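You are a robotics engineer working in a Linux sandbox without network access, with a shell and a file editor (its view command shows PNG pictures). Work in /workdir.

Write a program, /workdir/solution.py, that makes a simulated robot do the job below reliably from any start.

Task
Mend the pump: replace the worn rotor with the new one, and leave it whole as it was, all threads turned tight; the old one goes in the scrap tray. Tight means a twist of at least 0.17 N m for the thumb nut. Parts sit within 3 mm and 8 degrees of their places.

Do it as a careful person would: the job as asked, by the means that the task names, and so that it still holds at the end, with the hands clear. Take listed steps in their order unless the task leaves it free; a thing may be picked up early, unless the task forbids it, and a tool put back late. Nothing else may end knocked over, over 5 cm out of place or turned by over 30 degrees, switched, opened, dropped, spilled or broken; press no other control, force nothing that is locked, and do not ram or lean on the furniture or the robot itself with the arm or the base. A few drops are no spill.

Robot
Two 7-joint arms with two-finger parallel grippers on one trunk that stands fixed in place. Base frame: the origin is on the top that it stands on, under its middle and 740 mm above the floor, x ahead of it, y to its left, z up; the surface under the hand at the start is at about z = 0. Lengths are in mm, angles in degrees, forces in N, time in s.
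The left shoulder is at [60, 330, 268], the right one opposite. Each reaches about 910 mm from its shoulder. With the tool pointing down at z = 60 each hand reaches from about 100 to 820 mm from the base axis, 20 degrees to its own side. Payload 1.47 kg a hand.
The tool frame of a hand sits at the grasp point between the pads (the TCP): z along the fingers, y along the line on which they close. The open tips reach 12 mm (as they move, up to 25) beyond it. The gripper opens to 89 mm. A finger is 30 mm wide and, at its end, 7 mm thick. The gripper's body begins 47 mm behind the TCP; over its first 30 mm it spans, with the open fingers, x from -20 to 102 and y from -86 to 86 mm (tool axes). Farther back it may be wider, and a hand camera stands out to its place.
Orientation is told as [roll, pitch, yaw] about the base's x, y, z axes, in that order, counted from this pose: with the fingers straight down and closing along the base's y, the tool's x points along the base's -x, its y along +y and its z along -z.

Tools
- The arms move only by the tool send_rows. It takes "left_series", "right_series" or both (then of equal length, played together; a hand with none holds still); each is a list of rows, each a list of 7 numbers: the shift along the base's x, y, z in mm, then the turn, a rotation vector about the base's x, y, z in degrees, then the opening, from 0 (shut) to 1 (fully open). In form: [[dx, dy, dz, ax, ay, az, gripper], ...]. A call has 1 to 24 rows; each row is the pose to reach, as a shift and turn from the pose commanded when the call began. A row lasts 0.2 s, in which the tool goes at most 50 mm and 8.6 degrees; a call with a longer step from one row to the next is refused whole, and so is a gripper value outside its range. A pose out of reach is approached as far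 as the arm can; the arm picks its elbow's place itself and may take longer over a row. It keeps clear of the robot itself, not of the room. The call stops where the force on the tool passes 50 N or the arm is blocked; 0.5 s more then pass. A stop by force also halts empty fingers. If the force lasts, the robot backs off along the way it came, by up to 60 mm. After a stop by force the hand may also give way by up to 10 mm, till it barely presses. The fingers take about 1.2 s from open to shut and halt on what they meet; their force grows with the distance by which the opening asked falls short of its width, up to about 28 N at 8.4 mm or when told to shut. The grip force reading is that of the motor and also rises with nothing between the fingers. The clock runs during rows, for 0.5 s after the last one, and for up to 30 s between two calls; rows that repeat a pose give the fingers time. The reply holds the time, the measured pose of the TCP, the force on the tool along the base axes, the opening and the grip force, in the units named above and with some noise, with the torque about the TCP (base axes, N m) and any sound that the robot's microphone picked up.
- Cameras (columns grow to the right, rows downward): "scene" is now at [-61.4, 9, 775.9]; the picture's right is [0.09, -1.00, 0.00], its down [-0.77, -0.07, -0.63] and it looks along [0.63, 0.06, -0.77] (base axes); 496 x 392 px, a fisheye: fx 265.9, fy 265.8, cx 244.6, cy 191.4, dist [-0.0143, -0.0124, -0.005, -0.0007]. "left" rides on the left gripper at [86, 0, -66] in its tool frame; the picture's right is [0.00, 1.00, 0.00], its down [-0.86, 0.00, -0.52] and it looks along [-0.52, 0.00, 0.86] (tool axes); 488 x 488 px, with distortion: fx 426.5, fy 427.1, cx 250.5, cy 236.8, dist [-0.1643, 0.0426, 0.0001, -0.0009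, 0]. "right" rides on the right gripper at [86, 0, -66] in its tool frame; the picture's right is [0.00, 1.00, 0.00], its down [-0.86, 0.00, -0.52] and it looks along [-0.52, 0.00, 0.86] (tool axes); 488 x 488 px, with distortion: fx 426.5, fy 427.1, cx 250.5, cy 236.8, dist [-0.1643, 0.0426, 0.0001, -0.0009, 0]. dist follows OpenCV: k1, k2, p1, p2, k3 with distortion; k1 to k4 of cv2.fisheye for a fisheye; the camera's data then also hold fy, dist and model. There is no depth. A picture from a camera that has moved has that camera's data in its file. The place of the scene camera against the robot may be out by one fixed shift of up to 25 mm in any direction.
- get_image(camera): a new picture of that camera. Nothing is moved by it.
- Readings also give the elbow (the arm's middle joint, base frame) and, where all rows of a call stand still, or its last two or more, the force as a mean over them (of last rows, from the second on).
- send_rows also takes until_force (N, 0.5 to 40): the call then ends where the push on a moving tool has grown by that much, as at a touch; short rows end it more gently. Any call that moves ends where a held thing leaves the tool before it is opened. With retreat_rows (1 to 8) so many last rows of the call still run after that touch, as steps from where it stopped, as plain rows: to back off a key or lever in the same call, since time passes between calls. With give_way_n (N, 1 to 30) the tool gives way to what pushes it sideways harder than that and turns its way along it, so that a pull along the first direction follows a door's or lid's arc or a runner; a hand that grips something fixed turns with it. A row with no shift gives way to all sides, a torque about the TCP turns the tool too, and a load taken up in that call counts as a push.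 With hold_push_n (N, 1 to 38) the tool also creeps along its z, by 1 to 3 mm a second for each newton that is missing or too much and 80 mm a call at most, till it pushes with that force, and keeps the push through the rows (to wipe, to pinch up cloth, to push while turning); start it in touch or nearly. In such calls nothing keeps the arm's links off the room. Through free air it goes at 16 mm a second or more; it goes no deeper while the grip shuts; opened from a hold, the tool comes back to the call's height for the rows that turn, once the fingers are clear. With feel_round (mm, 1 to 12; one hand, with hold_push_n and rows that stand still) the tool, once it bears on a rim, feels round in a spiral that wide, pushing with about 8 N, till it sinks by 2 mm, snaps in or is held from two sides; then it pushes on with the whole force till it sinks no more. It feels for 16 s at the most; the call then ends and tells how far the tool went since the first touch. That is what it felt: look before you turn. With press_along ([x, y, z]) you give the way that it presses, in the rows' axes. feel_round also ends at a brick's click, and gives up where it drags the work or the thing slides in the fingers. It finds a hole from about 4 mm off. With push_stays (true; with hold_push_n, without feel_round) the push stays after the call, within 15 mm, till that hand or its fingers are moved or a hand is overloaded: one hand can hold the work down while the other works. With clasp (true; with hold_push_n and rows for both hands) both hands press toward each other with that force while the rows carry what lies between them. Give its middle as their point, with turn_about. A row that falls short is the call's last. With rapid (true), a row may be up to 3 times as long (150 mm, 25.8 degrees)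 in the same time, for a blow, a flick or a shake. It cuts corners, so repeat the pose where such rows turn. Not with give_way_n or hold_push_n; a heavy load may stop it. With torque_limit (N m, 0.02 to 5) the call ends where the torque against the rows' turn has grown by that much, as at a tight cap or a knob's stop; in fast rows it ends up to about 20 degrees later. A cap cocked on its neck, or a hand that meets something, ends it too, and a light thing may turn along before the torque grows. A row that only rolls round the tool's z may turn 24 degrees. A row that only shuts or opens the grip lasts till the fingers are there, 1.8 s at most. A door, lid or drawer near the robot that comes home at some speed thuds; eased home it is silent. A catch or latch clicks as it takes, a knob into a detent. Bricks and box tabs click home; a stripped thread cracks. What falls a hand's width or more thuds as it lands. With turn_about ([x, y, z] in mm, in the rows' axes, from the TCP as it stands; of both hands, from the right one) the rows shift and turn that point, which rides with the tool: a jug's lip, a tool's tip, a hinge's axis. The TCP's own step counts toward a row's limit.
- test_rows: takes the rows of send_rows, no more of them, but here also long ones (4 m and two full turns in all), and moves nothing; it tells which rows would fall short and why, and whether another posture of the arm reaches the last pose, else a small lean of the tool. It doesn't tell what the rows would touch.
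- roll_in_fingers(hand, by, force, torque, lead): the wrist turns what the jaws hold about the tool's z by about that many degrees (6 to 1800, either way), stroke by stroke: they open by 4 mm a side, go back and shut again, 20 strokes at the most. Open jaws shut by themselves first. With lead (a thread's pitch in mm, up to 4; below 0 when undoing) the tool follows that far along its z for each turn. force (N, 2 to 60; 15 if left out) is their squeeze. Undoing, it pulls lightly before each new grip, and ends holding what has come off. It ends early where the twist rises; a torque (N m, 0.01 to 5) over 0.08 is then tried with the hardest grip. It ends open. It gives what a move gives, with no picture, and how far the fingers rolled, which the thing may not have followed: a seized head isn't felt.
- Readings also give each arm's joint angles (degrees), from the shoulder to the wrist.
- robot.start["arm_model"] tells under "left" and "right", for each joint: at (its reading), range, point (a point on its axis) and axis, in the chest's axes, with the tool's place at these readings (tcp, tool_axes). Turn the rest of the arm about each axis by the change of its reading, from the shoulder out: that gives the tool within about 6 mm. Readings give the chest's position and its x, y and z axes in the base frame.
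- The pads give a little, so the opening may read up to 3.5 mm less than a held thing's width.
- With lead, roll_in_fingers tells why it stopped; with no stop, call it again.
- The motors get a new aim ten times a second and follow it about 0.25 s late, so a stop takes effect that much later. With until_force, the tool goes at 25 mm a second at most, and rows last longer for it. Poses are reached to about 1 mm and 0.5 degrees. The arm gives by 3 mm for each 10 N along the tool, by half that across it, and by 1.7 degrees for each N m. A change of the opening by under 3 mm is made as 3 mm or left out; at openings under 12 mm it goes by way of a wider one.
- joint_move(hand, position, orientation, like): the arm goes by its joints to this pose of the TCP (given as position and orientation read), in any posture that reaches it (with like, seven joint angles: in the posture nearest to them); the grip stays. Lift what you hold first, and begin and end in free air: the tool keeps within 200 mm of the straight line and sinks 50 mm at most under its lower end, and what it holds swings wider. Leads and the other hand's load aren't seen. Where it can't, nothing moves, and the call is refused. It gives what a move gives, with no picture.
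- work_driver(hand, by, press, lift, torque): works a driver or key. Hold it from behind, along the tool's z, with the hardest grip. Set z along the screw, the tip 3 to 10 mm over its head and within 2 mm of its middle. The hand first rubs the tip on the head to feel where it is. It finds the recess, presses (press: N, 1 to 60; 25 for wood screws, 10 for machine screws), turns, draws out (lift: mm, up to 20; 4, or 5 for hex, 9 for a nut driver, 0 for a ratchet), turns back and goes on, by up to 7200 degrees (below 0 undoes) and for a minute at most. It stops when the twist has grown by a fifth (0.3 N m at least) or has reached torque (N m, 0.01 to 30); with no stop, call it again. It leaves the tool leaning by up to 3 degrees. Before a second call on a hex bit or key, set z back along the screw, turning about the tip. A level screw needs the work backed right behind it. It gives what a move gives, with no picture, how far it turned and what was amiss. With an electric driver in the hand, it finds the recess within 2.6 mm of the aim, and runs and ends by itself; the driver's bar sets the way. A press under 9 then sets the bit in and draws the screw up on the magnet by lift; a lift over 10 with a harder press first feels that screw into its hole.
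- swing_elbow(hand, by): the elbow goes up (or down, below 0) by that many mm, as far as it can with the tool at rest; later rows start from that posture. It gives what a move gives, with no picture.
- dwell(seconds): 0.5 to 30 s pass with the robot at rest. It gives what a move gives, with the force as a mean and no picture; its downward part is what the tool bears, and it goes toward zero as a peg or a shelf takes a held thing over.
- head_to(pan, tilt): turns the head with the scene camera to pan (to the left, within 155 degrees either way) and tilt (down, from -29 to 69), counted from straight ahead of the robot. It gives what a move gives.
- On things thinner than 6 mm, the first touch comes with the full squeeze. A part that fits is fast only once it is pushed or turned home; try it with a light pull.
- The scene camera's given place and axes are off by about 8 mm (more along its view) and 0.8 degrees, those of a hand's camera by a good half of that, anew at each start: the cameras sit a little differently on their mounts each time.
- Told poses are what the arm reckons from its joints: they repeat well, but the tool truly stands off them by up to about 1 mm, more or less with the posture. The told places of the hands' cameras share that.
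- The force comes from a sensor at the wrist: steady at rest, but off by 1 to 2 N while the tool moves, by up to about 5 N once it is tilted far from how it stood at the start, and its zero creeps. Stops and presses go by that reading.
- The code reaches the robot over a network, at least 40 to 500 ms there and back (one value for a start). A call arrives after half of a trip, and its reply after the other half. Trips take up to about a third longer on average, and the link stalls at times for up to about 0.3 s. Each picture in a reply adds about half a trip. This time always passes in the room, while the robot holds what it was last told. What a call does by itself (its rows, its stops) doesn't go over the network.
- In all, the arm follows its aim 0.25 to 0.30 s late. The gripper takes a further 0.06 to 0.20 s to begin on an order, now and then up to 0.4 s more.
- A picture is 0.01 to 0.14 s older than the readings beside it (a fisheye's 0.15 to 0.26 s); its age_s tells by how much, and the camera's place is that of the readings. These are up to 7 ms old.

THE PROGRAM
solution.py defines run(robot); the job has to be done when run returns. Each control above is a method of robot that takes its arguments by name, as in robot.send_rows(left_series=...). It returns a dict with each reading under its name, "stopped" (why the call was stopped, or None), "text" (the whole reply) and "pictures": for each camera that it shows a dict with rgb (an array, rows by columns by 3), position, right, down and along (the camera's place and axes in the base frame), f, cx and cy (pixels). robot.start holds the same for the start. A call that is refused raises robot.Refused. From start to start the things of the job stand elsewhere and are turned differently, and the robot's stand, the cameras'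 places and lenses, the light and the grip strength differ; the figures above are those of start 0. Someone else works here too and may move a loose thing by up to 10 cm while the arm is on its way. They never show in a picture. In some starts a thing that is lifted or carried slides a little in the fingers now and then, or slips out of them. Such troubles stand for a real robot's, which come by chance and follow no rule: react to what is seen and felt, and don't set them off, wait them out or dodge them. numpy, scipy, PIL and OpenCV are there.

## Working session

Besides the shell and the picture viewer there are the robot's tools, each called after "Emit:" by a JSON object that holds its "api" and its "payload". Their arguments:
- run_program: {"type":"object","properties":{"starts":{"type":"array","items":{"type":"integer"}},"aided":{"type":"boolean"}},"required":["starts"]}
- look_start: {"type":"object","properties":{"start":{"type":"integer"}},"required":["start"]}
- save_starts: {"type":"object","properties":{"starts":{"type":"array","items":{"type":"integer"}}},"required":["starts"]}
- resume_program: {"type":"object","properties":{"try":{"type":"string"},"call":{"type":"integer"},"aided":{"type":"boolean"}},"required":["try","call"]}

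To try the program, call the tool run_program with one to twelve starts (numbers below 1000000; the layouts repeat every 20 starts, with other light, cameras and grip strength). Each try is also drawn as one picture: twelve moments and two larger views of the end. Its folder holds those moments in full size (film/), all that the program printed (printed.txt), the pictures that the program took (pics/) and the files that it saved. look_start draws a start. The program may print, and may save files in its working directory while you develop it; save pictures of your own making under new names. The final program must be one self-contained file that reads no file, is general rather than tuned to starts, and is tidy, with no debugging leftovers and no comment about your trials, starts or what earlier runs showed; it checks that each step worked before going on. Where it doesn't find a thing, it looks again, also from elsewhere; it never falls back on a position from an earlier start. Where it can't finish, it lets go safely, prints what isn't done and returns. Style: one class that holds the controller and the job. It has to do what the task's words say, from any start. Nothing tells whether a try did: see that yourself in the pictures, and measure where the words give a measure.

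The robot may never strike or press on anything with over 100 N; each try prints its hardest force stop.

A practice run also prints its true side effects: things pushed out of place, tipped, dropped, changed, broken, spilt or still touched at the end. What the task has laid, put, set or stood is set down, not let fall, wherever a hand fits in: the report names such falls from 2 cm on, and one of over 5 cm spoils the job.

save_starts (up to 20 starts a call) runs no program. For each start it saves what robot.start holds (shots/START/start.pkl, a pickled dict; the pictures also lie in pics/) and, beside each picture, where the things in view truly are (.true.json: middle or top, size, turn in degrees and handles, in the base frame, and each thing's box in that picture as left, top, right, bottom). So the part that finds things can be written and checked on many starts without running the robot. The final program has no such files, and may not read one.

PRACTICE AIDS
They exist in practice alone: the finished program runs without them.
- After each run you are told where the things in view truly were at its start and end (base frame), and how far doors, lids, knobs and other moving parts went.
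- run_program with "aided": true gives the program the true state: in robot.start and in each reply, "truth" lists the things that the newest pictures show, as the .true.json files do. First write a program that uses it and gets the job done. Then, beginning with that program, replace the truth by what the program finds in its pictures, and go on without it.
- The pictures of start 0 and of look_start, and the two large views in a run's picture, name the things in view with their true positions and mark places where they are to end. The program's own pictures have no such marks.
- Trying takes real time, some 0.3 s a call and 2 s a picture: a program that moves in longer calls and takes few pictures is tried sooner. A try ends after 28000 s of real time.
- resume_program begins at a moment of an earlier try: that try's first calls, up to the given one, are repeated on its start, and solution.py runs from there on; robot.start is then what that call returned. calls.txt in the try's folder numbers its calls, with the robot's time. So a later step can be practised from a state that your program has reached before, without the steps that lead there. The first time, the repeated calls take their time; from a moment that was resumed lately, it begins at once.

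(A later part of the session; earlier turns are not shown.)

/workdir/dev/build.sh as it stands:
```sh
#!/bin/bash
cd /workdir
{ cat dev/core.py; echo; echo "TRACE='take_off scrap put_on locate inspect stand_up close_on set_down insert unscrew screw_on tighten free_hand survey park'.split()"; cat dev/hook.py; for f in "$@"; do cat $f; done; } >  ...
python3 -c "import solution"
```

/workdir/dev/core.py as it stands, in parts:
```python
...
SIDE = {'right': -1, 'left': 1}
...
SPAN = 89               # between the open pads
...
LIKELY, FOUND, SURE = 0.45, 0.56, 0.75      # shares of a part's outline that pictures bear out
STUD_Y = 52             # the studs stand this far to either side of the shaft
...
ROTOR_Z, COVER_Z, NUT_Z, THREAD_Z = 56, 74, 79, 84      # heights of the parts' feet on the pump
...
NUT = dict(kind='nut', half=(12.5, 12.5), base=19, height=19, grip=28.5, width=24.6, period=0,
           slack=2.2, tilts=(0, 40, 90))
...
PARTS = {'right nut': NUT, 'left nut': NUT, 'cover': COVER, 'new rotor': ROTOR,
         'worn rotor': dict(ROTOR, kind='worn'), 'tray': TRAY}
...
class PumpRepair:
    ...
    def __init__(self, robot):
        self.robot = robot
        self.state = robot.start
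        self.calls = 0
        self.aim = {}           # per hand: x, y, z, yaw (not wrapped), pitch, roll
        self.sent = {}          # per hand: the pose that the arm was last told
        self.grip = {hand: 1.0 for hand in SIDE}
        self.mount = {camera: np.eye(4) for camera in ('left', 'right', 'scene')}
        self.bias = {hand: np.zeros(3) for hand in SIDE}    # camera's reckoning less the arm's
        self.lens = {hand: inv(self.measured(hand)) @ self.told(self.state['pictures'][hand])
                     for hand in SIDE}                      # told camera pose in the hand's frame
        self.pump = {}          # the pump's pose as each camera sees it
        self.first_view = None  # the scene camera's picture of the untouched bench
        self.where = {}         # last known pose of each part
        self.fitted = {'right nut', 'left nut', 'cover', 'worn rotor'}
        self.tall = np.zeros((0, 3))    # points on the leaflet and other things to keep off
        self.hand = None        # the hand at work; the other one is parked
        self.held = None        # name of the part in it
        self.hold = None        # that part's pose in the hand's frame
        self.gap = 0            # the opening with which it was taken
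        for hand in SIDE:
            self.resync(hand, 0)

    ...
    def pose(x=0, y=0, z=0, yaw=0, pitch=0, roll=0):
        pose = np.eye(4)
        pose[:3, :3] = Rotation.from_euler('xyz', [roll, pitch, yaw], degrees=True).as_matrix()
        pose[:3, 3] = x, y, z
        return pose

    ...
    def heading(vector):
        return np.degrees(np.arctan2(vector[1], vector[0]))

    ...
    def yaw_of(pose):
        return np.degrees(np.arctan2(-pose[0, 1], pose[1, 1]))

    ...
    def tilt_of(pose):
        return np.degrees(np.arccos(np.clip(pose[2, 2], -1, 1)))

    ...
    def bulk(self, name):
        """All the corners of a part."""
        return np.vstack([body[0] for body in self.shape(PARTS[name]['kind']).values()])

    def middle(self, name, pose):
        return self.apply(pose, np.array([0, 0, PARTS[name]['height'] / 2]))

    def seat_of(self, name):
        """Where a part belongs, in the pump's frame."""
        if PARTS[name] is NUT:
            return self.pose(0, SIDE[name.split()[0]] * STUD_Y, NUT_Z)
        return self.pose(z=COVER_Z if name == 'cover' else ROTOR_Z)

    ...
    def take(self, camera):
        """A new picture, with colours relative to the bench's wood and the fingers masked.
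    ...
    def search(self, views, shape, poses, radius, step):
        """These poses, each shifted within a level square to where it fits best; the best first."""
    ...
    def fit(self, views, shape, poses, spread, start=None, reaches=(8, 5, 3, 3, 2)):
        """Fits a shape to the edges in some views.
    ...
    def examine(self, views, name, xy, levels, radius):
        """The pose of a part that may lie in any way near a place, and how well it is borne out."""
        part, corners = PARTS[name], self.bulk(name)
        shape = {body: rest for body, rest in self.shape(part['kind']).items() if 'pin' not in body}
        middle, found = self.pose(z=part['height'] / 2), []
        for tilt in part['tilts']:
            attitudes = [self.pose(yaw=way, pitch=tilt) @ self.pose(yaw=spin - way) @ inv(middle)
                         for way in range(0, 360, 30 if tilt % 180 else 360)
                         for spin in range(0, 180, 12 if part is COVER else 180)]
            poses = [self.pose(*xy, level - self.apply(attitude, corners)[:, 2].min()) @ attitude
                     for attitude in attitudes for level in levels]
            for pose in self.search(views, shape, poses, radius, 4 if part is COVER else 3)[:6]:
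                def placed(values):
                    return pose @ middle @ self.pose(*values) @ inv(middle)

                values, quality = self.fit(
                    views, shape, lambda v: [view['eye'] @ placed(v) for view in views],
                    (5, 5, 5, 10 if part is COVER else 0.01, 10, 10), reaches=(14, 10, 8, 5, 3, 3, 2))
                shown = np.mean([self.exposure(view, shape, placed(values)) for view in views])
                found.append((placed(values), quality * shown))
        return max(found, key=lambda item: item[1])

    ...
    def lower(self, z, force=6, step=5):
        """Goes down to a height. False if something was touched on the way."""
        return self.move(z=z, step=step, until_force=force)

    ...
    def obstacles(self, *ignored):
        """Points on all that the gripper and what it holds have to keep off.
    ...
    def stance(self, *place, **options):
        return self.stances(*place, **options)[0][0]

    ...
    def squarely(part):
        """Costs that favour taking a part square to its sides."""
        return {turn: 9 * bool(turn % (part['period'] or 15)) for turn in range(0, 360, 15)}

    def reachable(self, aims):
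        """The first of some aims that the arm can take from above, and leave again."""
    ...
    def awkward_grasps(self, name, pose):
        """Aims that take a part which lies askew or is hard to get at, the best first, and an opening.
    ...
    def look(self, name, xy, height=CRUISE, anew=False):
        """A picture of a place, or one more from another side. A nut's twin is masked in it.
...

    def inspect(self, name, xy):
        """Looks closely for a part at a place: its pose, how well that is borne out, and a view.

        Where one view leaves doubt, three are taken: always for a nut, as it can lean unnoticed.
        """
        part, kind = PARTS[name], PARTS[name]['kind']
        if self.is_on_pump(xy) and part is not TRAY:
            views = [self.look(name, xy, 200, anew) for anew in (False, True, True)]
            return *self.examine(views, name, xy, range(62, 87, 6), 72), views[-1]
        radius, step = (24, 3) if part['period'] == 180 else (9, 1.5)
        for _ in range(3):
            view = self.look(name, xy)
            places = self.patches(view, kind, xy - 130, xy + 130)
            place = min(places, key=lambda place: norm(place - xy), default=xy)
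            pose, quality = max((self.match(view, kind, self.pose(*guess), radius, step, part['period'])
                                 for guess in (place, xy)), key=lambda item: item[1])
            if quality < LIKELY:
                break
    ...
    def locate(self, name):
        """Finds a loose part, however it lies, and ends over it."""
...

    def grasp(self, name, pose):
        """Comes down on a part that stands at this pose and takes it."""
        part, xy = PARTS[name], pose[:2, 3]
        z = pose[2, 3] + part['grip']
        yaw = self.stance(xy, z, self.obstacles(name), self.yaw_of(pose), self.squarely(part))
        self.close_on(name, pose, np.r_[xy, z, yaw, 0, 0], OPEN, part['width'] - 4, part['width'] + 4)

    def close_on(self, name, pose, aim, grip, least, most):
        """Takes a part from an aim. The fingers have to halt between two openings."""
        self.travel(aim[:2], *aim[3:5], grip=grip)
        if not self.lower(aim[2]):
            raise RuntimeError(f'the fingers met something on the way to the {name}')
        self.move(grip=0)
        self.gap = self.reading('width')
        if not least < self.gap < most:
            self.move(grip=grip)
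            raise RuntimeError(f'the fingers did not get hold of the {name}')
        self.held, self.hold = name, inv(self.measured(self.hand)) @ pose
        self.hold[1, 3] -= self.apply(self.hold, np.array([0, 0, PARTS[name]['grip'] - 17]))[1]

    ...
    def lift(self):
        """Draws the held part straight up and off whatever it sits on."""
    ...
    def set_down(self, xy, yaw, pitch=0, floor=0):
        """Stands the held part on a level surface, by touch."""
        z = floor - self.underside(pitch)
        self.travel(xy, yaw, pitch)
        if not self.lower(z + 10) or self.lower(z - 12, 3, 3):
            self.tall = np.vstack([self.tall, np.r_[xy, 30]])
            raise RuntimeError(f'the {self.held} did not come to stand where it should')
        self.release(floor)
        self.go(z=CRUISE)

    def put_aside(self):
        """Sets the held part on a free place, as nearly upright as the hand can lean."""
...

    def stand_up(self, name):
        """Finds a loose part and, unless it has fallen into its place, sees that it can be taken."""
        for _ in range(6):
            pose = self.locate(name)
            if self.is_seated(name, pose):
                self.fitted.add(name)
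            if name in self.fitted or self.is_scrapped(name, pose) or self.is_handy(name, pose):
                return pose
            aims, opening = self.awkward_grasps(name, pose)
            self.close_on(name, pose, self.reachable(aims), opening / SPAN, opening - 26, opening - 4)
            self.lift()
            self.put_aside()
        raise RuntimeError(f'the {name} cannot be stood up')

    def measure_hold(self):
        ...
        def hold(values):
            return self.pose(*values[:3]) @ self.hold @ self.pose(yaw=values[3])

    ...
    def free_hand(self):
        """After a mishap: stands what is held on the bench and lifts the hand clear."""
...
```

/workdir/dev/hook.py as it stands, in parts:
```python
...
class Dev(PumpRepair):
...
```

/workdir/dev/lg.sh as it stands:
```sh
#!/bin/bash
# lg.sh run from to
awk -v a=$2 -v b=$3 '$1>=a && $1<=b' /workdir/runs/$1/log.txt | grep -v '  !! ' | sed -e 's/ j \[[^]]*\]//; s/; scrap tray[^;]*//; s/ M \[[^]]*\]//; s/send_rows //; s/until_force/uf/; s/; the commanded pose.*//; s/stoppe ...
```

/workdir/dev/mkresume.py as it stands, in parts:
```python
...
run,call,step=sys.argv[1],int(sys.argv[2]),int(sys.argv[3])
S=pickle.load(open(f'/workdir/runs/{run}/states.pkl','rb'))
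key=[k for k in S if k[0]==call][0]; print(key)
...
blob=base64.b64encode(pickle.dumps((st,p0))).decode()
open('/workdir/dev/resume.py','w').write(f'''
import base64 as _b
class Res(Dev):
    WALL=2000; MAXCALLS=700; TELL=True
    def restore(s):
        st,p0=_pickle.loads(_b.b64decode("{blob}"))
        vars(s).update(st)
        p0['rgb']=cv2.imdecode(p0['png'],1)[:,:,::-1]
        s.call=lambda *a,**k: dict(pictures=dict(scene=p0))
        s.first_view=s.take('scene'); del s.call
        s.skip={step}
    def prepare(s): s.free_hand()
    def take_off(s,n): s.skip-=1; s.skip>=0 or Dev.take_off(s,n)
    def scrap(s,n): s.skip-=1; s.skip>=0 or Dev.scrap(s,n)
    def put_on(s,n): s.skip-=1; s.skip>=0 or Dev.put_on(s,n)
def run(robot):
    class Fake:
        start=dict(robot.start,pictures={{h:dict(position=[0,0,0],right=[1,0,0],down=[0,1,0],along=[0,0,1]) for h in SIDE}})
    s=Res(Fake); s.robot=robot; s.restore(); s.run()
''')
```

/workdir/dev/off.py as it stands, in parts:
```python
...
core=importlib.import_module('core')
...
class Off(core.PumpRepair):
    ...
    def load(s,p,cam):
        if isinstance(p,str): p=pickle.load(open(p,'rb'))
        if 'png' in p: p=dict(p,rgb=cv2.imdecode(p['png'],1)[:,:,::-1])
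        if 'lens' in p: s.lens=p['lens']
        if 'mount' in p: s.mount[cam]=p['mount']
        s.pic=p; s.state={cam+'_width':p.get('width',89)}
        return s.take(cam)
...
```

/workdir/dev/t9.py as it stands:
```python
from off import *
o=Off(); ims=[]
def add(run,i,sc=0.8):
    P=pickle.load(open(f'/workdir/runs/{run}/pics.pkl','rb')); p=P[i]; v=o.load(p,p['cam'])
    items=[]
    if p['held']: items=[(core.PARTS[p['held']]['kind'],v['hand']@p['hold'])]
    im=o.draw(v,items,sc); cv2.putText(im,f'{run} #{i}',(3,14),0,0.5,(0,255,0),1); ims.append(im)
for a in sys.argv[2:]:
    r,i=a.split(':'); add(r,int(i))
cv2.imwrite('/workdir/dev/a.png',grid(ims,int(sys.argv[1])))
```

View /workdir/dev/a.png

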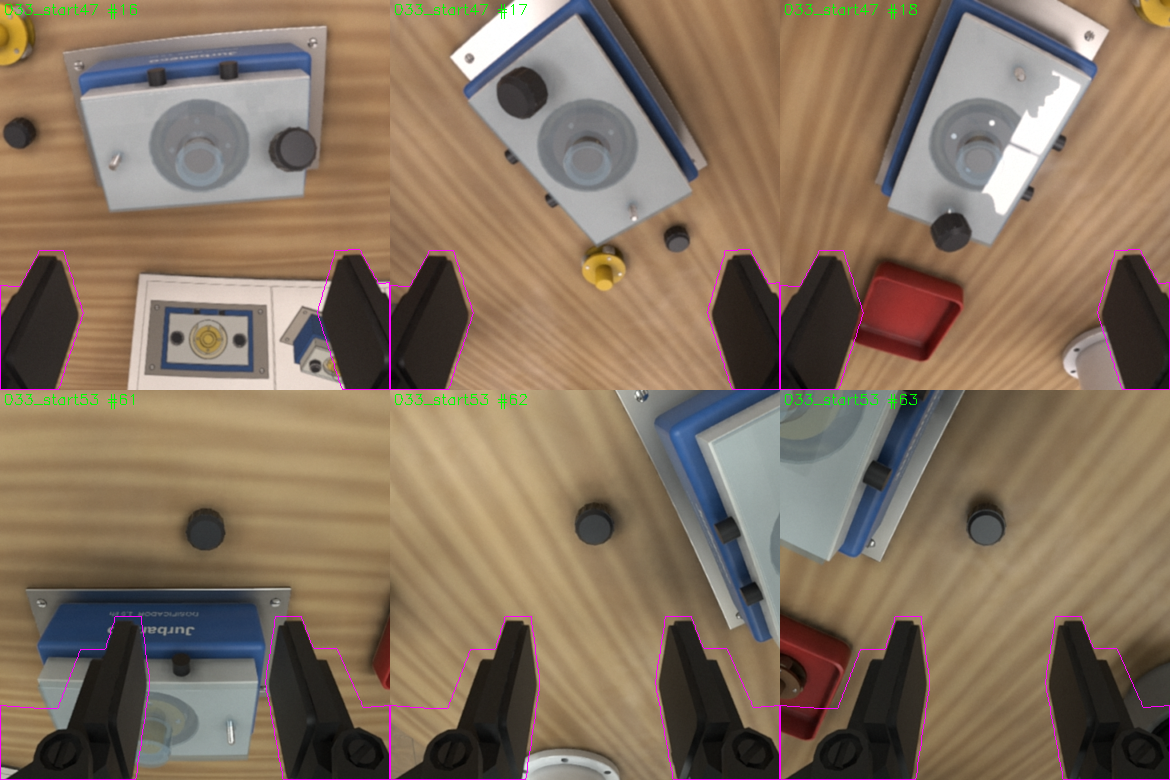

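```bash
cd /workdir; bash dev/lg.sh 033_start57 125 134 250; bash dev/lg.sh 033_start44 127 160 200; grep -n 'left nut\|set_down' runs/033_start53/log.txt | head
```

```text
 125  359.1 l  p [260.2 500.5 319.7] o [-0.2 -0.3 -106.0] F [0.2 0.2 -0.5] w 88.9 g 0.1 
 126  363.6 joint_move l  p [259.5 498.7 319.7] o [0.0 0.0 85.5] F [-0.2 0.2 -0.1] w 88.9 g 0.0 
 127  363.6 PIC 21 scene new rotor [242 -210 0] y110 t0; pump cover [154 -112 0] y-90 t0; thumb nut [186 19 0] y60 t0; thumb nut [335 -210 0] y126 t0; worn rotor [226 4 -20] y-81 t126
 127  363.6 >> inspect worn rotor [223.23  -3.59]
 128  369.8 l  p [223.5 -5.1 149.7] o [0.1 0.1 -16.0] F [0.4 0.1 -0.1] w 44.4 g 0.0 
 129  369.8 PIC 22 left new rotor [242 -210 0] y110 t0; pump cover [154 -112 0] y-90 t0; thumb nut [186 19 0] y60 t0; thumb nut [335 -210 0] y126 t0; worn rotor [226 4 -20] y-81 t126
 129  369.8    match worn [224.5 -3.1 0.0 13.4 0.0 0.0] q 0.24
 129  369.8    match worn [224.6 -2.9 0.0 13.5 0.0 0.0] q 0.20
 130  372.6 l  p [220.6 -4.4 150.0] o [0.1 -0.3 104.2] F [-0.1 0.2 -0.1] w 44.4 g 0.0 
 131  372.6 PIC 23 left new rotor [242 -210 0] y110 t0; pump cover [154 -112 0] y-90 t0; thumb nut [186 19 0] y60 t0; thumb nut [335 -210 0] y126 t0; worn rotor [226 4 -20] y-81 t126
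 132  375.1 l  p [220.8 -5.1 149.7] o [0.1 0.3 -135.5] F [0.2 0.5 -0.8] w 44.4 g 0.1 
 133  375.1 PIC 24 left new rotor [242 -210 0] y110 t0; pump cover [154 -112 0] y-90 t0; thumb nut [186 19 0] y60 t0; thumb nut [335 -210 0] y126 t0; worn rotor [226 4 -20] y-81 t126
 133  375.1    examine worn rotor [215.7 -6.5 26.4 -102.7 47.3 -153.2] tilt 127 q 0.66 (2 s)
 133  375.1 FOUND worn rotor at [-84 54 17] tilt 126 in 23 calls 
 133  375.1 >> free_hand
 133  375.1 >> scrap worn rotor
 133  375.1 >> locate tray
 133  375.1 >> inspect tray [288.35 207.77]
 134  383.9 l  p [272.1 156.4 150.2] o [-0.2 0.1 52.5] F [-0.1 0.4 -0.2] w 44.4 g 0.0 
 127  366.1 l  p [353.6 13.5 143.1] o [-0.2 -0.3 6.6] F [0.0 0.3 0.2] w 23.7 g 0.1 
 127  366.1 DROP worn rotor [-6 62 143]
 128  367.7 l  p [353.7 12.6 143.2] o [-0.1 -0.3 6.6] F [-0.3 0.3 -0.2] w 0.0 g 22.1 
 128  367.7 >> free_hand
 129  369.2 l  p [353.7 12.6 143.2] o [-0.1 -0.3 6.6] F [-0.2 0.4 -0.4] w 43.9 g 0.1 
 130  370.3 l  p [354.2 12.6 149.8] o [-0.1 0.2 6.6] F [0.0 0.0 -0.1] w 43.9 g 0.0 
 130  370.3 >> scrap worn rotor
 130  370.3 >> locate tray
 130  370.3 >> inspect tray [338.56 200.92]
 131  372.5 l  p [338.7 201.0 149.9] o [-0.2 0.2 -0.4] F [-0.2 0.0 -0.4] w 43.9 g 0.0 
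 132  372.5 PIC 21 left new rotor [250 -258 0] y114 t0; pump cover [202 -103 0] y-90 t0; thumb nut [239 6 0] y126 t0; thumb nut [358 -209 0] y122 t0; worn rotor [360 -50 56] y-180 t0
 132  372.5    match tray [338.5 201.0 0.0 -0.3 0.0 0.0] q 0.89
 132  372.5    match tray [338.5 201.0 0.0 -0.3 0.0 0.0] q 0.89
 132  372.5 >> stand_up worn rotor
 132  372.5 >> locate worn rotor
 132  372.5 >> inspect worn rotor [359.71 -49.13]
 133  377.1 l  p [360.2 -49.3 199.8] o [0.3 0.0 6.3] F [0.0 -0.2 0.2] w 88.8 g 0.0 
 134  377.1 PIC 22 left new rotor [250 -258 0] y114 t0; pump cover [202 -103 0] y-90 t0; thumb nut [239 6 0] y126 t0; thumb nut [358 -209 0] y122 t0; worn rotor [360 -50 56] y-180 t0
 135  379.7 l  p [359.9 -49.1 200.2] o [-0.3 -0.2 126.9] F [-0.1 0.1 0.2] w 88.8 g 0.0 
 136  379.7 PIC 23 left new rotor [250 -258 0] y114 t0; pump cover [202 -103 0] y-90 t0; thumb nut [239 6 0] y126 t0; thumb nut [358 -209 0] y122 t0; worn rotor [360 -50 56] y-180 t0
 137  382.2 l  p [359.6 -49.1 200.2] o [-0.1 0.0 -113.4] F [0.2 0.2 0.1] w 88.8 g 0.1 
 138  382.2 PIC 24 left new rotor [250 -258 0] y114 t0; pump cover [202 -103 0] y-90 t0; thumb nut [239 6 0] y126 t0; thumb nut [358 -209 0] y122 t0; worn rotor [360 -50 56] y-180 t0
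 138  382.2    examine worn rotor [355.9 -50.9 62.5 -9.0 22.3 -26.2] tilt 34 q 0.60 (8 s)
 138  382.2 FOUND worn rotor at [0 -1 74] tilt 0 in 6 calls WRONG e 7.6 tilt 34
 139  382.2 test_rows [10 11 -91 -31 -44 -195 1] every row is in reach
 139  382.2 >> close_on worn rotor [355.9 -50.9 62.5 -9.0 22.3 -26.2] [369.61 -38.   109.32  43.43  30.     0.  ] 0.34 3.90 25.90
 140  397.9 l  p [368.0 -40.0 157.9] o [0.1 25.4 74.8] F [0.7 0.0 -0.2] w 30.0 g 0.1 
 141  399.6 l  p [369.7 -37.7 150.2] o [-0.1 30.2 43.2] F [0.4 0.1 0.2] w 30.0 g 0.1 
 142  402.3 l {'uf': 6} p [369.5 -37.8 109.2] o [0.0 30.3 43.3] F [0.5 0.4 0.3] w 30.0 g 0.1 
 143  403.8 l  p [369.6 -38.1 109.3] o [-0.1 30.3 43.2] F [1.4 -1.3 0.9] w 17.2 g 27.7 
 144  406.7 l {'uf': 15} p [369.5 -37.8 158.1] o [0.0 30.2 43.2] F [0.8 -0.1 -0.3] w 17.2 g 27.7 
 144  406.7 >> set_down [250  78] 43.43 0
 145  409.5 l  p [249.9 78.2 100.5] o [-0.1 0.1 43.5] F [0.0 -0.1 -0.2] w 17.2 g 28.2 
 146  412.2 l {'uf': 6} p [249.8 78.0 64.5] o [-0.1 0.2 43.6] F [0.1 -0.3 1.0] w 17.2 g 27.9 row 9  TOUCH
 146  412.2 >> free_hand
 146  412.2 >> set_down [190  54] 133.43 0
 147  415.2 l  p [189.5 53.7 93.1] o [-0.2 0.1 133.5] F [0.2 0.2 -0.3] w 17.2 g 27.8 
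 148  417.8 l {'uf': 6} p [190.3 54.0 64.6] o [-0.1 0.1 133.6] F [-0.4 -0.1 1.8] w 17.2 g 27.7 row 8  TOUCH
 148  417.8 >> free_hand
 148  417.8 >> set_down [214 114] 133.43 0
 149  419.6 l  p [213.3 114.2 93.0] o [-0.1 0.1 133.6] F [-0.3 -0.6 -0.1] w 17.2 g 27.5 
 150  422.2 l {'uf': 6} p [213.8 113.9 64.5] o [-0.1 0.1 133.6] F [0.1 -0.2 1.4] w 17.2 g 27.6 row 8  TOUCH
 150  422.2 >> free_hand
 150  422.2 >> set_down [154  90] -46.57 0
 151  425.6 l  p [153.6 90.2 92.8] o [0.1 0.2 -46.4] F [0.9 0.1 0.0] w 17.2 g 28.0 
 152  428.1 l {'uf': 6} p [153.7 90.3 64.7] o [0.0 0.2 -46.4] F [-0.5 0.1 1.5] w 16.8 g 27.8 row 8  TOUCH
 152  428.1 >> free_hand
 152  428.1 >> set_down [226 174] 43.43 0
 153  431.2 l  p [225.8 174.7 92.6] o [-0.2 0.1 43.6] F [-0.1 -0.3 0.2] w 16.8 g 27.9 
 154  433.7 l {'uf': 6} p [225.4 174.2 64.7] o [-0.2 0.0 43.5] F [0.0 -0.2 1.5] w 16.8 g 28.2 row 8  TOUCH
 154  433.7 >> free_hand
 154  433.7 >> set_down [358 330] 43.43 0
 155  436.5 l  p [357.1 331.1 92.5] o [-0.2 0.1 43.5] F [0.0 -0.3 -0.1] w 16.8 g 27.9 
 156  439.0 l {'uf': 6} p [358.0 329.7 65.1] o [-0.2 0.0 43.5] F [0.3 0.1 1.5] w 16.4 g 27.6 row 8  TOUCH
 156  439.0 >> free_hand
 156  439.0 >> set_down [358 390] 43.43 0
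 157  440.1 l  p [357.5 330.0 92.9] o [-0.3 0.0 43.5] F [0.4 -0.1 0.5] w 0.0 g 22.3 row 3  the held thing left the tool
 157  440.1 >> park left
 158  441.8 l  p [357.5 330.1 199.9] o [-0.2 0.0 43.4] F [-0.1 -0.1 -0.4] w 0.0 g 22.3 
 159  445.6 l  p [259.4 500.2 319.7] o [-0.1 0.0 43.3] F [-0.1 0.0 -0.1] w 88.8 g 0.1 
 160  447.1 joint_move l  p [259.4 500.5 319.8] o [0.0 0.2 85.3] F [-0.3 -0.2 0.1] w 88.8 g 0.0 
 160  447.1 END wall 589
67:  53  144.2 >> set_down [ 358 -258] -182.40 0
73:  58  155.5 >> take_off left nut
74:  58  155.5 >> unscrew left nut
98:  81  236.3 >> set_down [250 -54] -4.85 0
133: 104  310.6 >> set_down [202  42] -0.08 0
156: 118  365.2 >> set_down [202  42] -0.08 0
178: 131  391.2 >> set_down [339.58 149.82] 0.00
276: 182  497.4 >> set_down [202  42] -86.59 0
368: 239  607.0 >> set_down [ 466 -222] -45.00 20.00
```

```bash
cd /workdir/dev; python3 t9.py 3 033_start57:22 033_start57:23 033_start57:24 033_start44:22 033_start44:23 033_start44:24
```

```text
(no output)
```

View /workdir/dev/a.png

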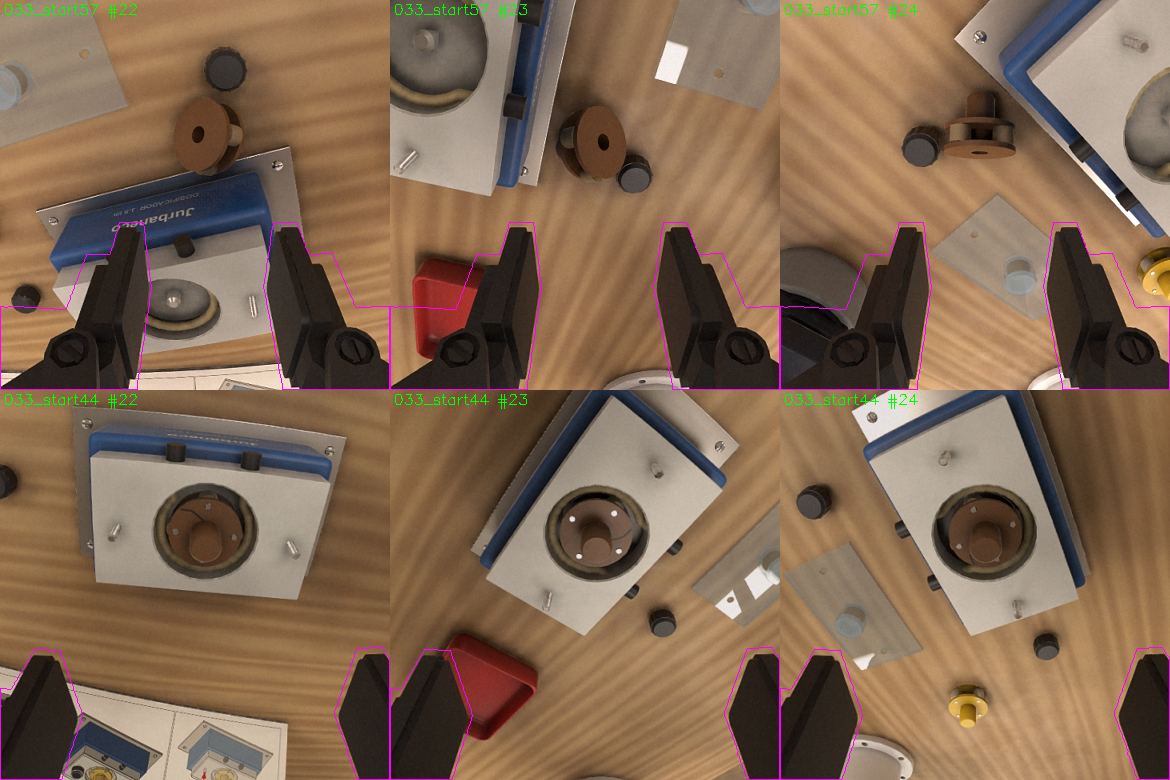

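```bash
cd /workdir/dev; cat > t31.py <<'EOF'
from off import *
import re,os
o=Off()
for log in sorted(glob.glob('/workdir/runs/*/log.txt')):
    run=log.split('/')[-2]
    if not os.path.exists(f'/workdir/runs/{run}/pics.pkl'): continue
    L=open(log).read().split('\n'); pics=[]; P=None; done=set()
    for l in L:
        m=re.search(r' PIC (\d+) ',l)
        if m: pics.append(int(m[1]))
        m=re.search(r'examine (worn rotor|new rotor|cover) \[([^\]]*)\] tilt (\d+) q ([\d.]+)',l)
        if m:
            v=list(map(float,m[2].split())); name=m[1]
            P=P or pickle.load(open(f'/workdir/runs/{run}/pics.pkl','rb'))
            ps=[P[i] for i in pics[-3:]]
            if len(ps)<3 or ps[0]['cam']=='scene' or abs(ps[0]['tcp'][2]-200)>3 or not ps[-1]['truth']: continue
            t=[t for t in ps[-1]['truth'] if t['name']=={'cover':'pump cover'}.get(name,name) and 'centre' in t]
            o.pump=ps[-1]['pump']; o.fitted=ps[-1]['fitted']
            tt=(tuple(np.round(t[0]['centre']-o.pump['right'][:3,3])),t[0]['tilt']) if t else None
            if (name,tt) in done: continue
            done.add((name,tt))
            views=[o.load(p,p['cam']) for p in ps]
            shape={b:r for b,r in o.shape(core.PARTS[name]['kind']).items() if 'pin' not in b and b!='foot'}
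            seat=o.pump[ps[0]['cam']]@o.seat_of(name)
            val,q=o.fit(views,shape,lambda v:[w['eye']@seat@o.pose(*v) for w in views],(0.3,0.3,0.5),reaches=(3,2))
            print(run,name,'found',np.round(np.array(v[:3])-o.pump['right'][:3,3]),'tilt',m[3],'q',m[4],'| truth',tt and (list(map(int,tt[0])),tt[1]),'| seated q %.2f'%q,val)
EOF
python3 t31.py
```

```text
018_start44 cover found [ 0.  0. 74.] tilt 0 q 0.67 | truth ([0, -1, 87], 0) | seated q 0.67 [0.2  0.3  0.05]Traceback (most recent call last):
  File "/workdir/dev/t31.py", line 25, in <module>
    val,q=o.fit(views,shape,lambda v:[w['eye']@seat@o.pose(*v) for w in views],(0.3,0.3,0.5),reaches=(3,2))
          ~~~~~^^^^^^^^^^^^^^^^^^^^^^^^^^^^^^^^^^^^^^^^^^^^^^^^^^^^^^^^^^^^^^^^^^^^^^^^^^^^^^^^^^^^^^^^^^^^
  File "/workdir/dev/core.py", line 368, in fit
    in self.outline(views[index], pose, shape)]
       ~~~~~~~~~~~~^^^^^^^^^^^^^^^^^^^^^^^^^^^
  File "/workdir/dev/core.py", line 314, in outline
    _, starts, walls, spans = hulls[hider]
                              ~~~~~^^^^^^^
KeyError: 'foot'
```

```bash
cd /workdir/dev; cat > t32.py <<'EOF'
from off import *
o=Off()
S=pickle.load(open('/workdir/runs/033_start57/states.pkl','rb'))
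k=[k for k in S if k[0]==133][0]; vars(o).update(pickle.loads(S[k]))
pose=o.where['worn rotor']; print({n:p[:3,3] for n,p in o.where.items()})
for hand in ('left','right'):
    o.hand=hand
    print(hand,len(o.awkward_grasps('worn rotor',pose)[0]))
    w=dict(o.where); o.where={n:p for n,p in w.items() if n!='left nut'}
    a=o.awkward_grasps('worn rotor',pose)[0]; print(' without nut',len(a),a[:3]); o.where=w
EOF
python3 t32.py
```

```text
{'cover': array([ 154.42, -112.55,    0.  ]), 'left nut': array([189.4 ,  19.32,   0.  ]), 'worn rotor': array([215.71,  -6.46,  26.42]), 'right nut': array([ 334.38, -210.22,    0.  ]), 'tray': array([288.35, 207.77,   0.  ]), 'new rotor': array([ 239.9 , -209.62,    0.  ])}
left 0
 without nut 14 [array([214.58,  -4.73,  36.23, 207.8 ,  10.  ,   0.  ]), array([209.59, -12.13,  30.58, 222.8 ,  30.  ,   0.  ]), array([216.4 ,  -3.77,  36.33, 207.8 ,  20.  ,   0.  ])]
right 0
 without nut 14 [array([ 214.58,   -4.73,   36.23, -152.2 ,   10.  ,    0.  ]), array([ 209.59,  -12.13,   30.58, -137.2 ,   30.  ,    0.  ]), array([ 216.4 ,   -3.77,   36.33, -152.2 ,   20.  ,    0.  ])]
```

```bash
cd /workdir/dev; sed -i "s/shape={b:r for b,r in o.shape(core.PARTS\[name\]\['kind'\]).items() if 'pin' not in b and b!='foot'}/shape={b:(r if b!='foot' else (r[0],None,0,())) for b,r in o.shape(core.PARTS[name]['kind']).items() if 'pin' not in b}/" t31.py; python3 t31.py
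```

```text
018_start44 cover found [ 0.  0. 74.] tilt 0 q 0.67 | truth ([0, -1, 87], 0) | seated q 0.67 [0.2  0.3  0.05]
018_start44 worn rotor found [-0.  0. 58.] tilt 4 q 0.71 | truth ([0, -1, 74], 0) | seated q 0.65 [-0.69  0.27  1.44]
018_start44 new rotor found [-32. -61.  74.] tilt 1 q 0.90 | truth ([-32, -62, 92], 0) | seated q 0.00 [0.01 0.01 0.08]
018_start45 cover found [ 2.  7. 73.] tilt 7 q 0.34 | truth ([39, -172, 24], 18) | seated q 0.35 [-0.47  0.26 -2.1 ]
018_start49 new rotor found [-1.  0. 57.] tilt 3 q 0.78 | truth ([0, 1, 74], 0) | seated q 0.88 [-0.26  0.26  0.53]
018_start50 new rotor found [ 0. -0. 57.] tilt 2 q 0.77 | truth ([0, 0, 74], 0) | seated q 0.92 [ 0.15 -0.27  0.55]
018_start51 cover found [ 2.  7. 74.] tilt 6 q 0.31 | truth ([29, -137, 48], 34) | seated q 0.30 [ 0.1   0.56 -1.19]
021_start60 new rotor found [43. 19. 91.] tilt 87 q 0.25 | truth ([-104, -249, 18], 0) | seated q 0.00 [ 0.01 -0.05 -0.02]
024_start88 cover found [ 10. -10.  73.] tilt 13 q 0.24 | truth ([-90, -65, 15], 3) | seated q 0.26 [-0.68  0.   -1.62]
033_start44 cover found [-0.  0. 74.] tilt 0 q 0.71 | truth ([0, -1, 87], 0) | seated q 0.70 [-0.04  0.09 -0.35]
033_start44 worn rotor found [-4. -2. 62.] tilt 34 q 0.60 | truth ([0, -1, 74], 0) | seated q 0.72 [-0.53  0.3   1.02]
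033_start45 worn rotor found [-2.  0. 58.] tilt 8 q 0.61 | truth ([0, 0, 74], 0) | seated q 0.69 [-1.    0.06  1.39]
033_start45 new rotor found [-0. -0. 57.] tilt 3 q 0.77 | truth ([0, 0, 74], 0) | seated q 0.85 [ 0.11 -0.33  0.65]
033_start45 cover found [-0. -0. 74.] tilt 0 q 0.71 | truth ([0, 0, 87], 0) | seated q 0.69 [-0.17 -0.15 -0.11]
033_start50 new rotor found [-0.  0. 57.] tilt 3 q 0.76 | truth ([0, 0, 74], 0) | seated q 0.89 [0.31 0.29 0.59]
033_start50 cover found [ 0. -0. 74.] tilt 0 q 0.69 | truth ([0, 0, 87], 0) | seated q 0.69 [ 0.35 -0.17  0.14]
033_start53 cover found [-0. -0. 74.] tilt 0 q 0.63 | truth ([0, 1, 87], 0) | seated q 0.63 [-0.05 -0.07 -0.27]
033_start53 cover found [-0. -0. 74.] tilt 0 q 0.73 | truth ([-1, 1, 87], 0) | seated q 0.72 [-0.29 -0.21 -0.2 ]
033_start57 worn rotor found [-15. -10. 106.] tilt 36 q 0.31 | truth ([-84, 54, 17], 126) | seated q 0.35 [-0.16  0.4  -0.76]
033_start59 cover found [ 0. -0. 74.] tilt 0 q 0.64 | truth ([1, 0, 87], 0) | seated q 0.64 [ 0.32 -0.1  -0.27]
033_start59 worn rotor found [-0. 51. 77.] tilt 1 q 0.92 | truth ([1, 51, 95], 0) | seated q 0.29 [-0.3   0.09 -0.43]
```

```bash
cd /workdir/dev; sed -e "s/^            shape=.*/            shape=o.shape(core.PARTS[name]['kind'])/" t31.py > t31b.py; python3 t31b.py | grep rotor | cut -c1-140;  sed -e "s/^            shape=.*/            shape={b:r for b,r in o.shape(core.PARTS[name]['kind']).items() if 'pin' not in b}/" t31.py > t31b.py; python3 t31b.py | grep rotor | cut -c1-140
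```

```text
018_start44 worn rotor found [-0.  0. 58.] tilt 4 q 0.71 | truth ([0, -1, 74], 0) | seated q 0.52 [-0.21 -0.11  1.5 ]
018_start44 new rotor found [-32. -61.  74.] tilt 1 q 0.90 | truth ([-32, -62, 92], 0) | seated q 0.03 [-0.26 -0.2   0.56]
018_start49 new rotor found [-1.  0. 57.] tilt 3 q 0.78 | truth ([0, 1, 74], 0) | seated q 0.78 [-0.23  0.15  0.16]
018_start50 new rotor found [ 0. -0. 57.] tilt 2 q 0.77 | truth ([0, 0, 74], 0) | seated q 0.85 [ 0.3  -0.35  0.26]
021_start60 new rotor found [43. 19. 91.] tilt 87 q 0.25 | truth ([-104, -249, 18], 0) | seated q 0.15 [-0.05 -0.08 -0.27]
033_start44 worn rotor found [-4. -2. 62.] tilt 34 q 0.60 | truth ([0, -1, 74], 0) | seated q 0.76 [ 0.19 -0.07  0.16]
033_start45 worn rotor found [-2.  0. 58.] tilt 8 q 0.61 | truth ([0, 0, 74], 0) | seated q 0.71 [-0.35 -0.42  0.52]
033_start45 new rotor found [-0. -0. 57.] tilt 3 q 0.77 | truth ([0, 0, 74], 0) | seated q 0.84 [ 0.12 -0.44  0.45]
033_start50 new rotor found [-0.  0. 57.] tilt 3 q 0.76 | truth ([0, 0, 74], 0) | seated q 0.72 [0.31 0.22 0.45]
033_start57 worn rotor found [-15. -10. 106.] tilt 36 q 0.31 | truth ([-84, 54, 17], 126) | seated q 0.10 [-0.19  0.28 -0.35]
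033_start59 worn rotor found [-0. 51. 77.] tilt 1 q 0.92 | truth ([1, 51, 95], 0) | seated q 0.08 [-0.22  0.38 -0.62]
018_start44 worn rotor found [-0.  0. 58.] tilt 4 q 0.71 | truth ([0, -1, 74], 0) | seated q 0.68 [-0.47  0.04  1.6 ]
018_start44 new rotor found [-32. -61.  74.] tilt 1 q 0.90 | truth ([-32, -62, 92], 0) | seated q 0.00 [0.01 0.01 0.08]
018_start49 new rotor found [-1.  0. 57.] tilt 3 q 0.78 | truth ([0, 1, 74], 0) | seated q 0.74 [-0.31  0.28  0.61]
018_start50 new rotor found [ 0. -0. 57.] tilt 2 q 0.77 | truth ([0, 0, 74], 0) | seated q 0.78 [ 0.2  -0.34  0.59]
021_start60 new rotor found [43. 19. 91.] tilt 87 q 0.25 | truth ([-104, -249, 18], 0) | seated q 0.01 [ 0.02 -0.02 -0.01]
033_start44 worn rotor found [-4. -2. 62.] tilt 34 q 0.60 | truth ([0, -1, 74], 0) | seated q 0.67 [-0.28  0.11  1.18]
033_start45 worn rotor found [-2.  0. 58.] tilt 8 q 0.61 | truth ([0, 0, 74], 0) | seated q 0.62 [-0.84 -0.09  1.62]
033_start45 new rotor found [-0. -0. 57.] tilt 3 q 0.77 | truth ([0, 0, 74], 0) | seated q 0.69 [ 0.05 -0.35  0.78]
033_start50 new rotor found [-0.  0. 57.] tilt 3 q 0.76 | truth ([0, 0, 74], 0) | seated q 0.76 [0.29 0.29 0.71]
033_start57 worn rotor found [-15. -10. 106.] tilt 36 q 0.31 | truth ([-84, 54, 17], 126) | seated q 0.20 [-0.16  0.4  -0.76]
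033_start59 worn rotor found [-0. 51. 77.] tilt 1 q 0.92 | truth ([1, 51, 95], 0) | seated q 0.20 [-0.3   0.21 -0.54]
```

```bash
cd /workdir/dev; cp core.py core_v5.py; python3 - <<'EOF'
s=open('core.py').read()
def rep(a,b):
    global s
    assert s.count(a)==1,(s.count(a),a)
    s=s.replace(a,b)
rep('''    def middle(self, name, pose):''','''    def silhouette(self, name):
        """A part's shape without the marks that tell how it is turned."""
        bodies = self.shape(PARTS[name]['kind'])
        return {body: rest for body, rest in bodies.items() if 'pin' not in body}

    def middle(self, name, pose):''')
rep('''        part, corners = PARTS[name], self.bulk(name)
        shape = {body: rest for body, rest in self.shape(part['kind']).items() if 'pin' not in body}
''','''        part, shape, corners = PARTS[name], self.silhouette(name), self.bulk(name)
''')
rep('''            views = [self.look(name, xy, 200, anew) for anew in (False, True, True)]
            return *self.examine(views, name, xy, range(62, 87, 6), 72), views[-1]
''','''            return self.inspect_pump(name, xy)
''')
rep('''    def inspect(self, name, xy):''','''    def inspect_pump(self, name, xy):
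        """Looks for a part that may have fallen on to the pump, or straight into its seat."""
        views = [self.look(name, xy, 200, anew) for anew in (False, True, True)]
        seat = self.pump[self.hand] @ self.seat_of(name)
        _, quality = self.fit(views, self.silhouette(name),
                              lambda v: [view['eye'] @ seat @ self.pose(*v) for view in views],
                              (0.3, 0.3, 0.5), reaches=(3, 2))
        if quality > FOUND and PARTS[name] is not NUT:
            return seat, quality, views[-1]
        return *self.examine(views, name, xy, range(62, 87, 6), 72), views[-1]

    def inspect(self, name, xy):''')
rep('''    def grasp(self, name, pose):
        """Comes down on a part that stands at this pose and takes it."""
        part, xy = PARTS[name], pose[:2, 3]
        z = pose[2, 3] + part['grip']
        yaw = self.stance(xy, z, self.obstacles(name), self.yaw_of(pose), self.squarely(part))
''','''    def grasp(self, name, pose, costs=None):
        """Comes down on a part that stands at this pose and takes it."""
        part, xy = PARTS[name], pose[:2, 3]
        z = pose[2, 3] + part['grip']
        yaw = self.stance(xy, z, self.obstacles(name), self.yaw_of(pose), costs or self.squarely(part))
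''')
rep('''        """Stands the held part on a level surface, by touch."""''',
'''        """Stands the held part on a level surface, by touch.

        A touch at the wrong height may mean a thing in the way, or a part that hangs lower.
        """''')
rep('''self.lower(z - 12, 3, 3):
            self.tall = np.vstack([self.tall, np.r_[xy, 30]])
''','''self.lower(z - 30, 3, 3):
            self.tall = np.vstack([self.tall, np.r_[xy, 30]])
            self.hold[2, 3] += z - self.aim[self.hand][2]
''')
rep('''    def stand_up(self, name):''','''    def hangs(self, name, pose):
        """Whether a nut has caught on one of the studs."""
        foot = (inv(self.pump['right']) @ pose)[:2, 3]
        return PARTS[name] is NUT and norm(abs(foot) - (0, STUD_Y)) < 4 and self.tilt_of(pose) < 50

    def neighbour(self, name):
        """The loose part next to this one, which keeps the fingers from it."""
        xy, others = self.where[name][:2, 3], set(self.where) - self.fitted
        gaps = {other: norm(self.where[other][:2, 3] - xy) - norm(PARTS[other]['half'])
                for other in others - {name, 'tray', 'worn rotor'}}
        if min(gaps.values(), default=99) > 70:
            raise RuntimeError(f'the fingers do not get at the {name}')
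        return min(gaps, key=gaps.get)

    def stand_up(self, name):''')
rep('''            aims, opening = self.awkward_grasps(name, pose)
            self.close_on(name, pose, self.reachable(aims), opening / SPAN, opening - 26, opening - 4)
            self.lift()
            self.put_aside()
        raise RuntimeError(f'the {name} cannot be stood up')
''','''            if self.hangs(name, pose):
                upright = self.pose(*pose[:2, 3], THREAD_Z + 1, self.heading(pose[:3, 2]))
                self.grasp(name, upright, {90: 0, 270: 0})
            elif self.awkward_grasps(name, pose)[0]:
                self.pick_up(name, pose)
            else:
                other = self.neighbour(name)
                self.pick_up(other, self.locate(other))
            self.lift()
            self.put_aside()
        raise RuntimeError(f'the {name} cannot be stood up')
''')
rep('''    def close_on(self, name, pose, aim, grip, least, most):''','''    def pick_up(self, name, pose):
        """Takes a part however it lies."""
        aims, opening = self.awkward_grasps(name, pose)
        self.close_on(name, pose, self.reachable(aims), opening / SPAN, opening - 26, opening - 4)

    def close_on(self, name, pose, aim, grip, least, most):''')
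open('core.py','w').write(s)
EOF
awk 'length>104' core.py; cd ..; for s in 47 58 44 53 57; do grep -n -E 'DROP' runs/033_start$s/log.txt | tail -1; done; ls runs/033_start47; head -5 runs/033_start47/calls.txt; sed -n 88,94p runs/033_start47/calls.txt | cut -c1-150
```

```text
115:  88  265.4 DROP left nut [-1 53 134]
67:  53  150.0 DROP right nut [-1 -52 131]
174: 127  366.1 DROP worn rotor [-6 62 143]
394: 256  643.5 DROP right nut [1 -51 134]
132: 105  306.5 DROP worn rotor [-11 134 144]
calls.txt
film
film.png
log.txt
pics
pics.pkl
printed.txt
solution.py
states.pkl
1 3.9 s send_rows
2 6.4 s joint_move
3 8.8 s send_rows
4 14.9 s joint_move
5 16.7 s head_to
88 265.4 s send_rows
89 267.1 s send_rows
90 268.9 s send_rows
91 270.2 s send_rows
92 272.9 s send_rows
93 273.3 s get_image
94 275.7 s send_rows
```

```bash
cd /workdir; cat > dev/mkres2.py <<'EOF'
# mkres2.py RUN:CALL:STEPINDEX ... -> dev/resume.py (state chosen by the robot's time)
import sys,pickle,base64
D={}
for a in sys.argv[1:]:
    run,call,step=a.split(':'); call=int(call)
    S=pickle.load(open(f'/workdir/runs/{run}/states.pkl','rb'))
    key=[k for k in S if k[0]==call][0]
    t=[float(l.split()[1]) for l in open(f'/workdir/runs/{run}/calls.txt') if l.split()[0]==str(call)][0]; print(run,key,t)
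    P=pickle.load(open(f'/workdir/runs/{run}/pics.pkl','rb'))
    st=pickle.loads(S[key]); st.pop('first_view',None)
    D[t]=(st,{k:v for k,v in P[0].items() if k!='truth'},int(step))
blob=base64.b64encode(pickle.dumps(D)).decode()
open('/workdir/dev/resume.py','w').write(f'''
import base64 as _b
class Res(Dev):
    WALL=2000; MAXCALLS=800; TELL=True
    def restore(s):
        D=_pickle.loads(_b.b64decode("{blob}"))
        st,p0,s.skip=D[min(D,key=lambda t:abs(t-s.robot.start['time_s']))]
        vars(s).update(st)
        p0['rgb']=cv2.imdecode(p0['png'],1)[:,:,::-1]
        s.call=lambda *a,**k: dict(pictures=dict(scene=p0))
        s.first_view=s.take('scene'); del s.call
    def prepare(s): s.free_hand()
    def take_off(s,n): s.skip-=1; s.skip>=0 or Dev.take_off(s,n)
    def scrap(s,n): s.skip-=1; s.skip>=0 or Dev.scrap(s,n)
    def put_on(s,n): s.skip-=1; s.skip>=0 or Dev.put_on(s,n)
def run(robot):
    class Fake:
        start=dict(robot.start,pictures={{h:dict(position=[0,0,0],right=[1,0,0],down=[0,1,0],along=[0,0,1]) for h in SIDE}})
    s=Res(Fake); s.robot=robot; s.restore(); s.run()
''')
EOF
grep -n '>> free_hand' runs/033_start53/log.txt | sed -n 6,9p; python3 dev/mkres2.py 033_start47:89:1 033_start58:54:0 033_start44:128:3 033_start57:133:3 033_start53:291:6; bash dev/build.sh dev/resume.py
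```

```text
396: 257  645.0 >> free_hand
451: 291  704.2 >> free_hand
465: 297  714.9 >> free_hand
479: 303  725.7 >> free_hand
033_start47 (89, 'free_hand') 267.1
033_start58 (54, 'free_hand') 151.4
033_start44 (128, 'free_hand') 367.7
033_start57 (133, 'free_hand') 375.4
033_start53 (291, 'free_hand') 704.3
```

Emit:
{"api": "resume_program", "payload": {"try": "033_start47", "call": 89, "aided": true}}

```text
start 47: the program ran to its end; ended at 798 s after 206 calls; force stops 0; side effects: none; picture: runs/034_start47/film.png
truly, at the start (base frame, mm): new rotor middle [279.0, -41.0, 18.0], turned -51.0 degrees; pump cover middle [360.0, 100.0, 87.0], turned -90.0 degrees; thumb nut middle [360.0, 152.0, 89.0], turned -90.0 degrees; thumb nut middle [360.0, 48.0, 89.0], turned -90.0 degrees; worn rotor middle [360.0, 100.0, 74.0], turned -90.0 degrees; scrap tray top [340.0, 350.0, 4.0], turned -90.0 degrees; scrap tray middle [340.0, 350.0, 14.0], turned -90.0 degrees; leaflet middle [658.0, 210.0, 133.0], turned -99.0 degrees
truly, at the end (base frame, mm): new rotor middle [360.0, 100.0, 74.0], turned -90.0 degrees; pump cover middle [360.0, 100.0, 87.0], turned -90.0 degrees; thumb nut middle [360.0, 152.0, 88.0], turned -141.0 degrees; thumb nut middle [360.0, 48.0, 88.0], turned 116.0 degrees; worn rotor middle [340.0, 350.0, 22.0], turned -25.0 degrees; scrap tray top [340.0, 350.0, 4.0], turned -90.0 degrees; scrap tray middle [340.0, 350.0, 14.0], turned -90.0 degrees
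  97  278.2    examine left nut [360.8 151.3 85.6 0.0 -28.4 -4.8] tilt 29 q 1.00 (2 s)
Could not take the left nut off: the left nut does not come free.
 110  306.9    examine left nut [359.9 150.8 84.0 0.0 2.6 -1.6] tilt 3 q 0.99 (2 s)
Could not put the new rotor in: the fingers did not get hold of the new rotor.
 208  560.0    examine right nut [358.6 -53.6 0.1 -0.0 -1.9 0.6] tilt 2 q 0.93 (0 s)
 252  675.2    examine left nut [251.0 90.5 0.0 0.0 -3.0 -0.0] tilt 3 q 0.90 (0 s)
The pump is mended.
 295  797.7 END wall 766
```

Emit:
{"api": "resume_program", "payload": {"try": "033_start58", "call": 54, "aided": true}}

```text
start 58: the program ran to its end; ended at 756 s after 243 calls; force stops 0; side effects: none; picture: runs/035_start58/film.png
truly, at the start (base frame, mm): new rotor middle [356.0, -121.0, 18.0], turned -148.0 degrees; pump cover middle [310.0, 100.0, 87.0], turned -90.0 degrees; thumb nut middle [310.0, 152.0, 89.0], turned -90.0 degrees; thumb nut middle [310.0, 48.0, 89.0], turned -90.0 degrees; worn rotor middle [310.0, 100.0, 74.0], turned -90.0 degrees; scrap tray top [290.0, 350.0, 4.0], turned -90.0 degrees; leaflet middle [541.0, 53.0, 133.0], turned -86.0 degrees; scrap tray middle [290.0, 350.0, 14.0], turned -90.0 degrees
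truly, at the end (base frame, mm): new rotor middle [310.0, 100.0, 74.0], turned -90.0 degrees; pump cover middle [310.0, 100.0, 87.0], turned -90.0 degrees; thumb nut middle [310.0, 152.0, 88.0], turned 83.0 degrees; thumb nut middle [310.0, 48.0, 88.0], turned 69.0 degrees; worn rotor middle [290.0, 350.0, 22.0], turned -23.0 degrees; scrap tray top [290.0, 350.0, 4.0], turned -90.0 degrees; scrap tray middle [290.0, 350.0, 14.0], turned -90.0 degrees
  62  161.1    examine right nut [311.5 46.8 84.9 2.7 -24.4 -7.0] tilt 25 q 1.00 (2 s)
Could not take the right nut off: the right nut does not come free.
  75  186.6    examine right nut [310.3 47.1 83.8 0.0 1.0 0.3] tilt 1 q 1.00 (2 s)
Could not put the cover on: the cover is not in the fingers.
 208  525.0    examine right nut [297.2 -54.6 -0.2 0.0 0.0 0.2] tilt 0 q 0.94 (0 s)
 253  636.5    examine left nut [190.1 54.2 0.3 0.0 -1.7 -0.2] tilt 2 q 0.86 (0 s)
The pump is mended.
 297  755.6 END wall 952
```

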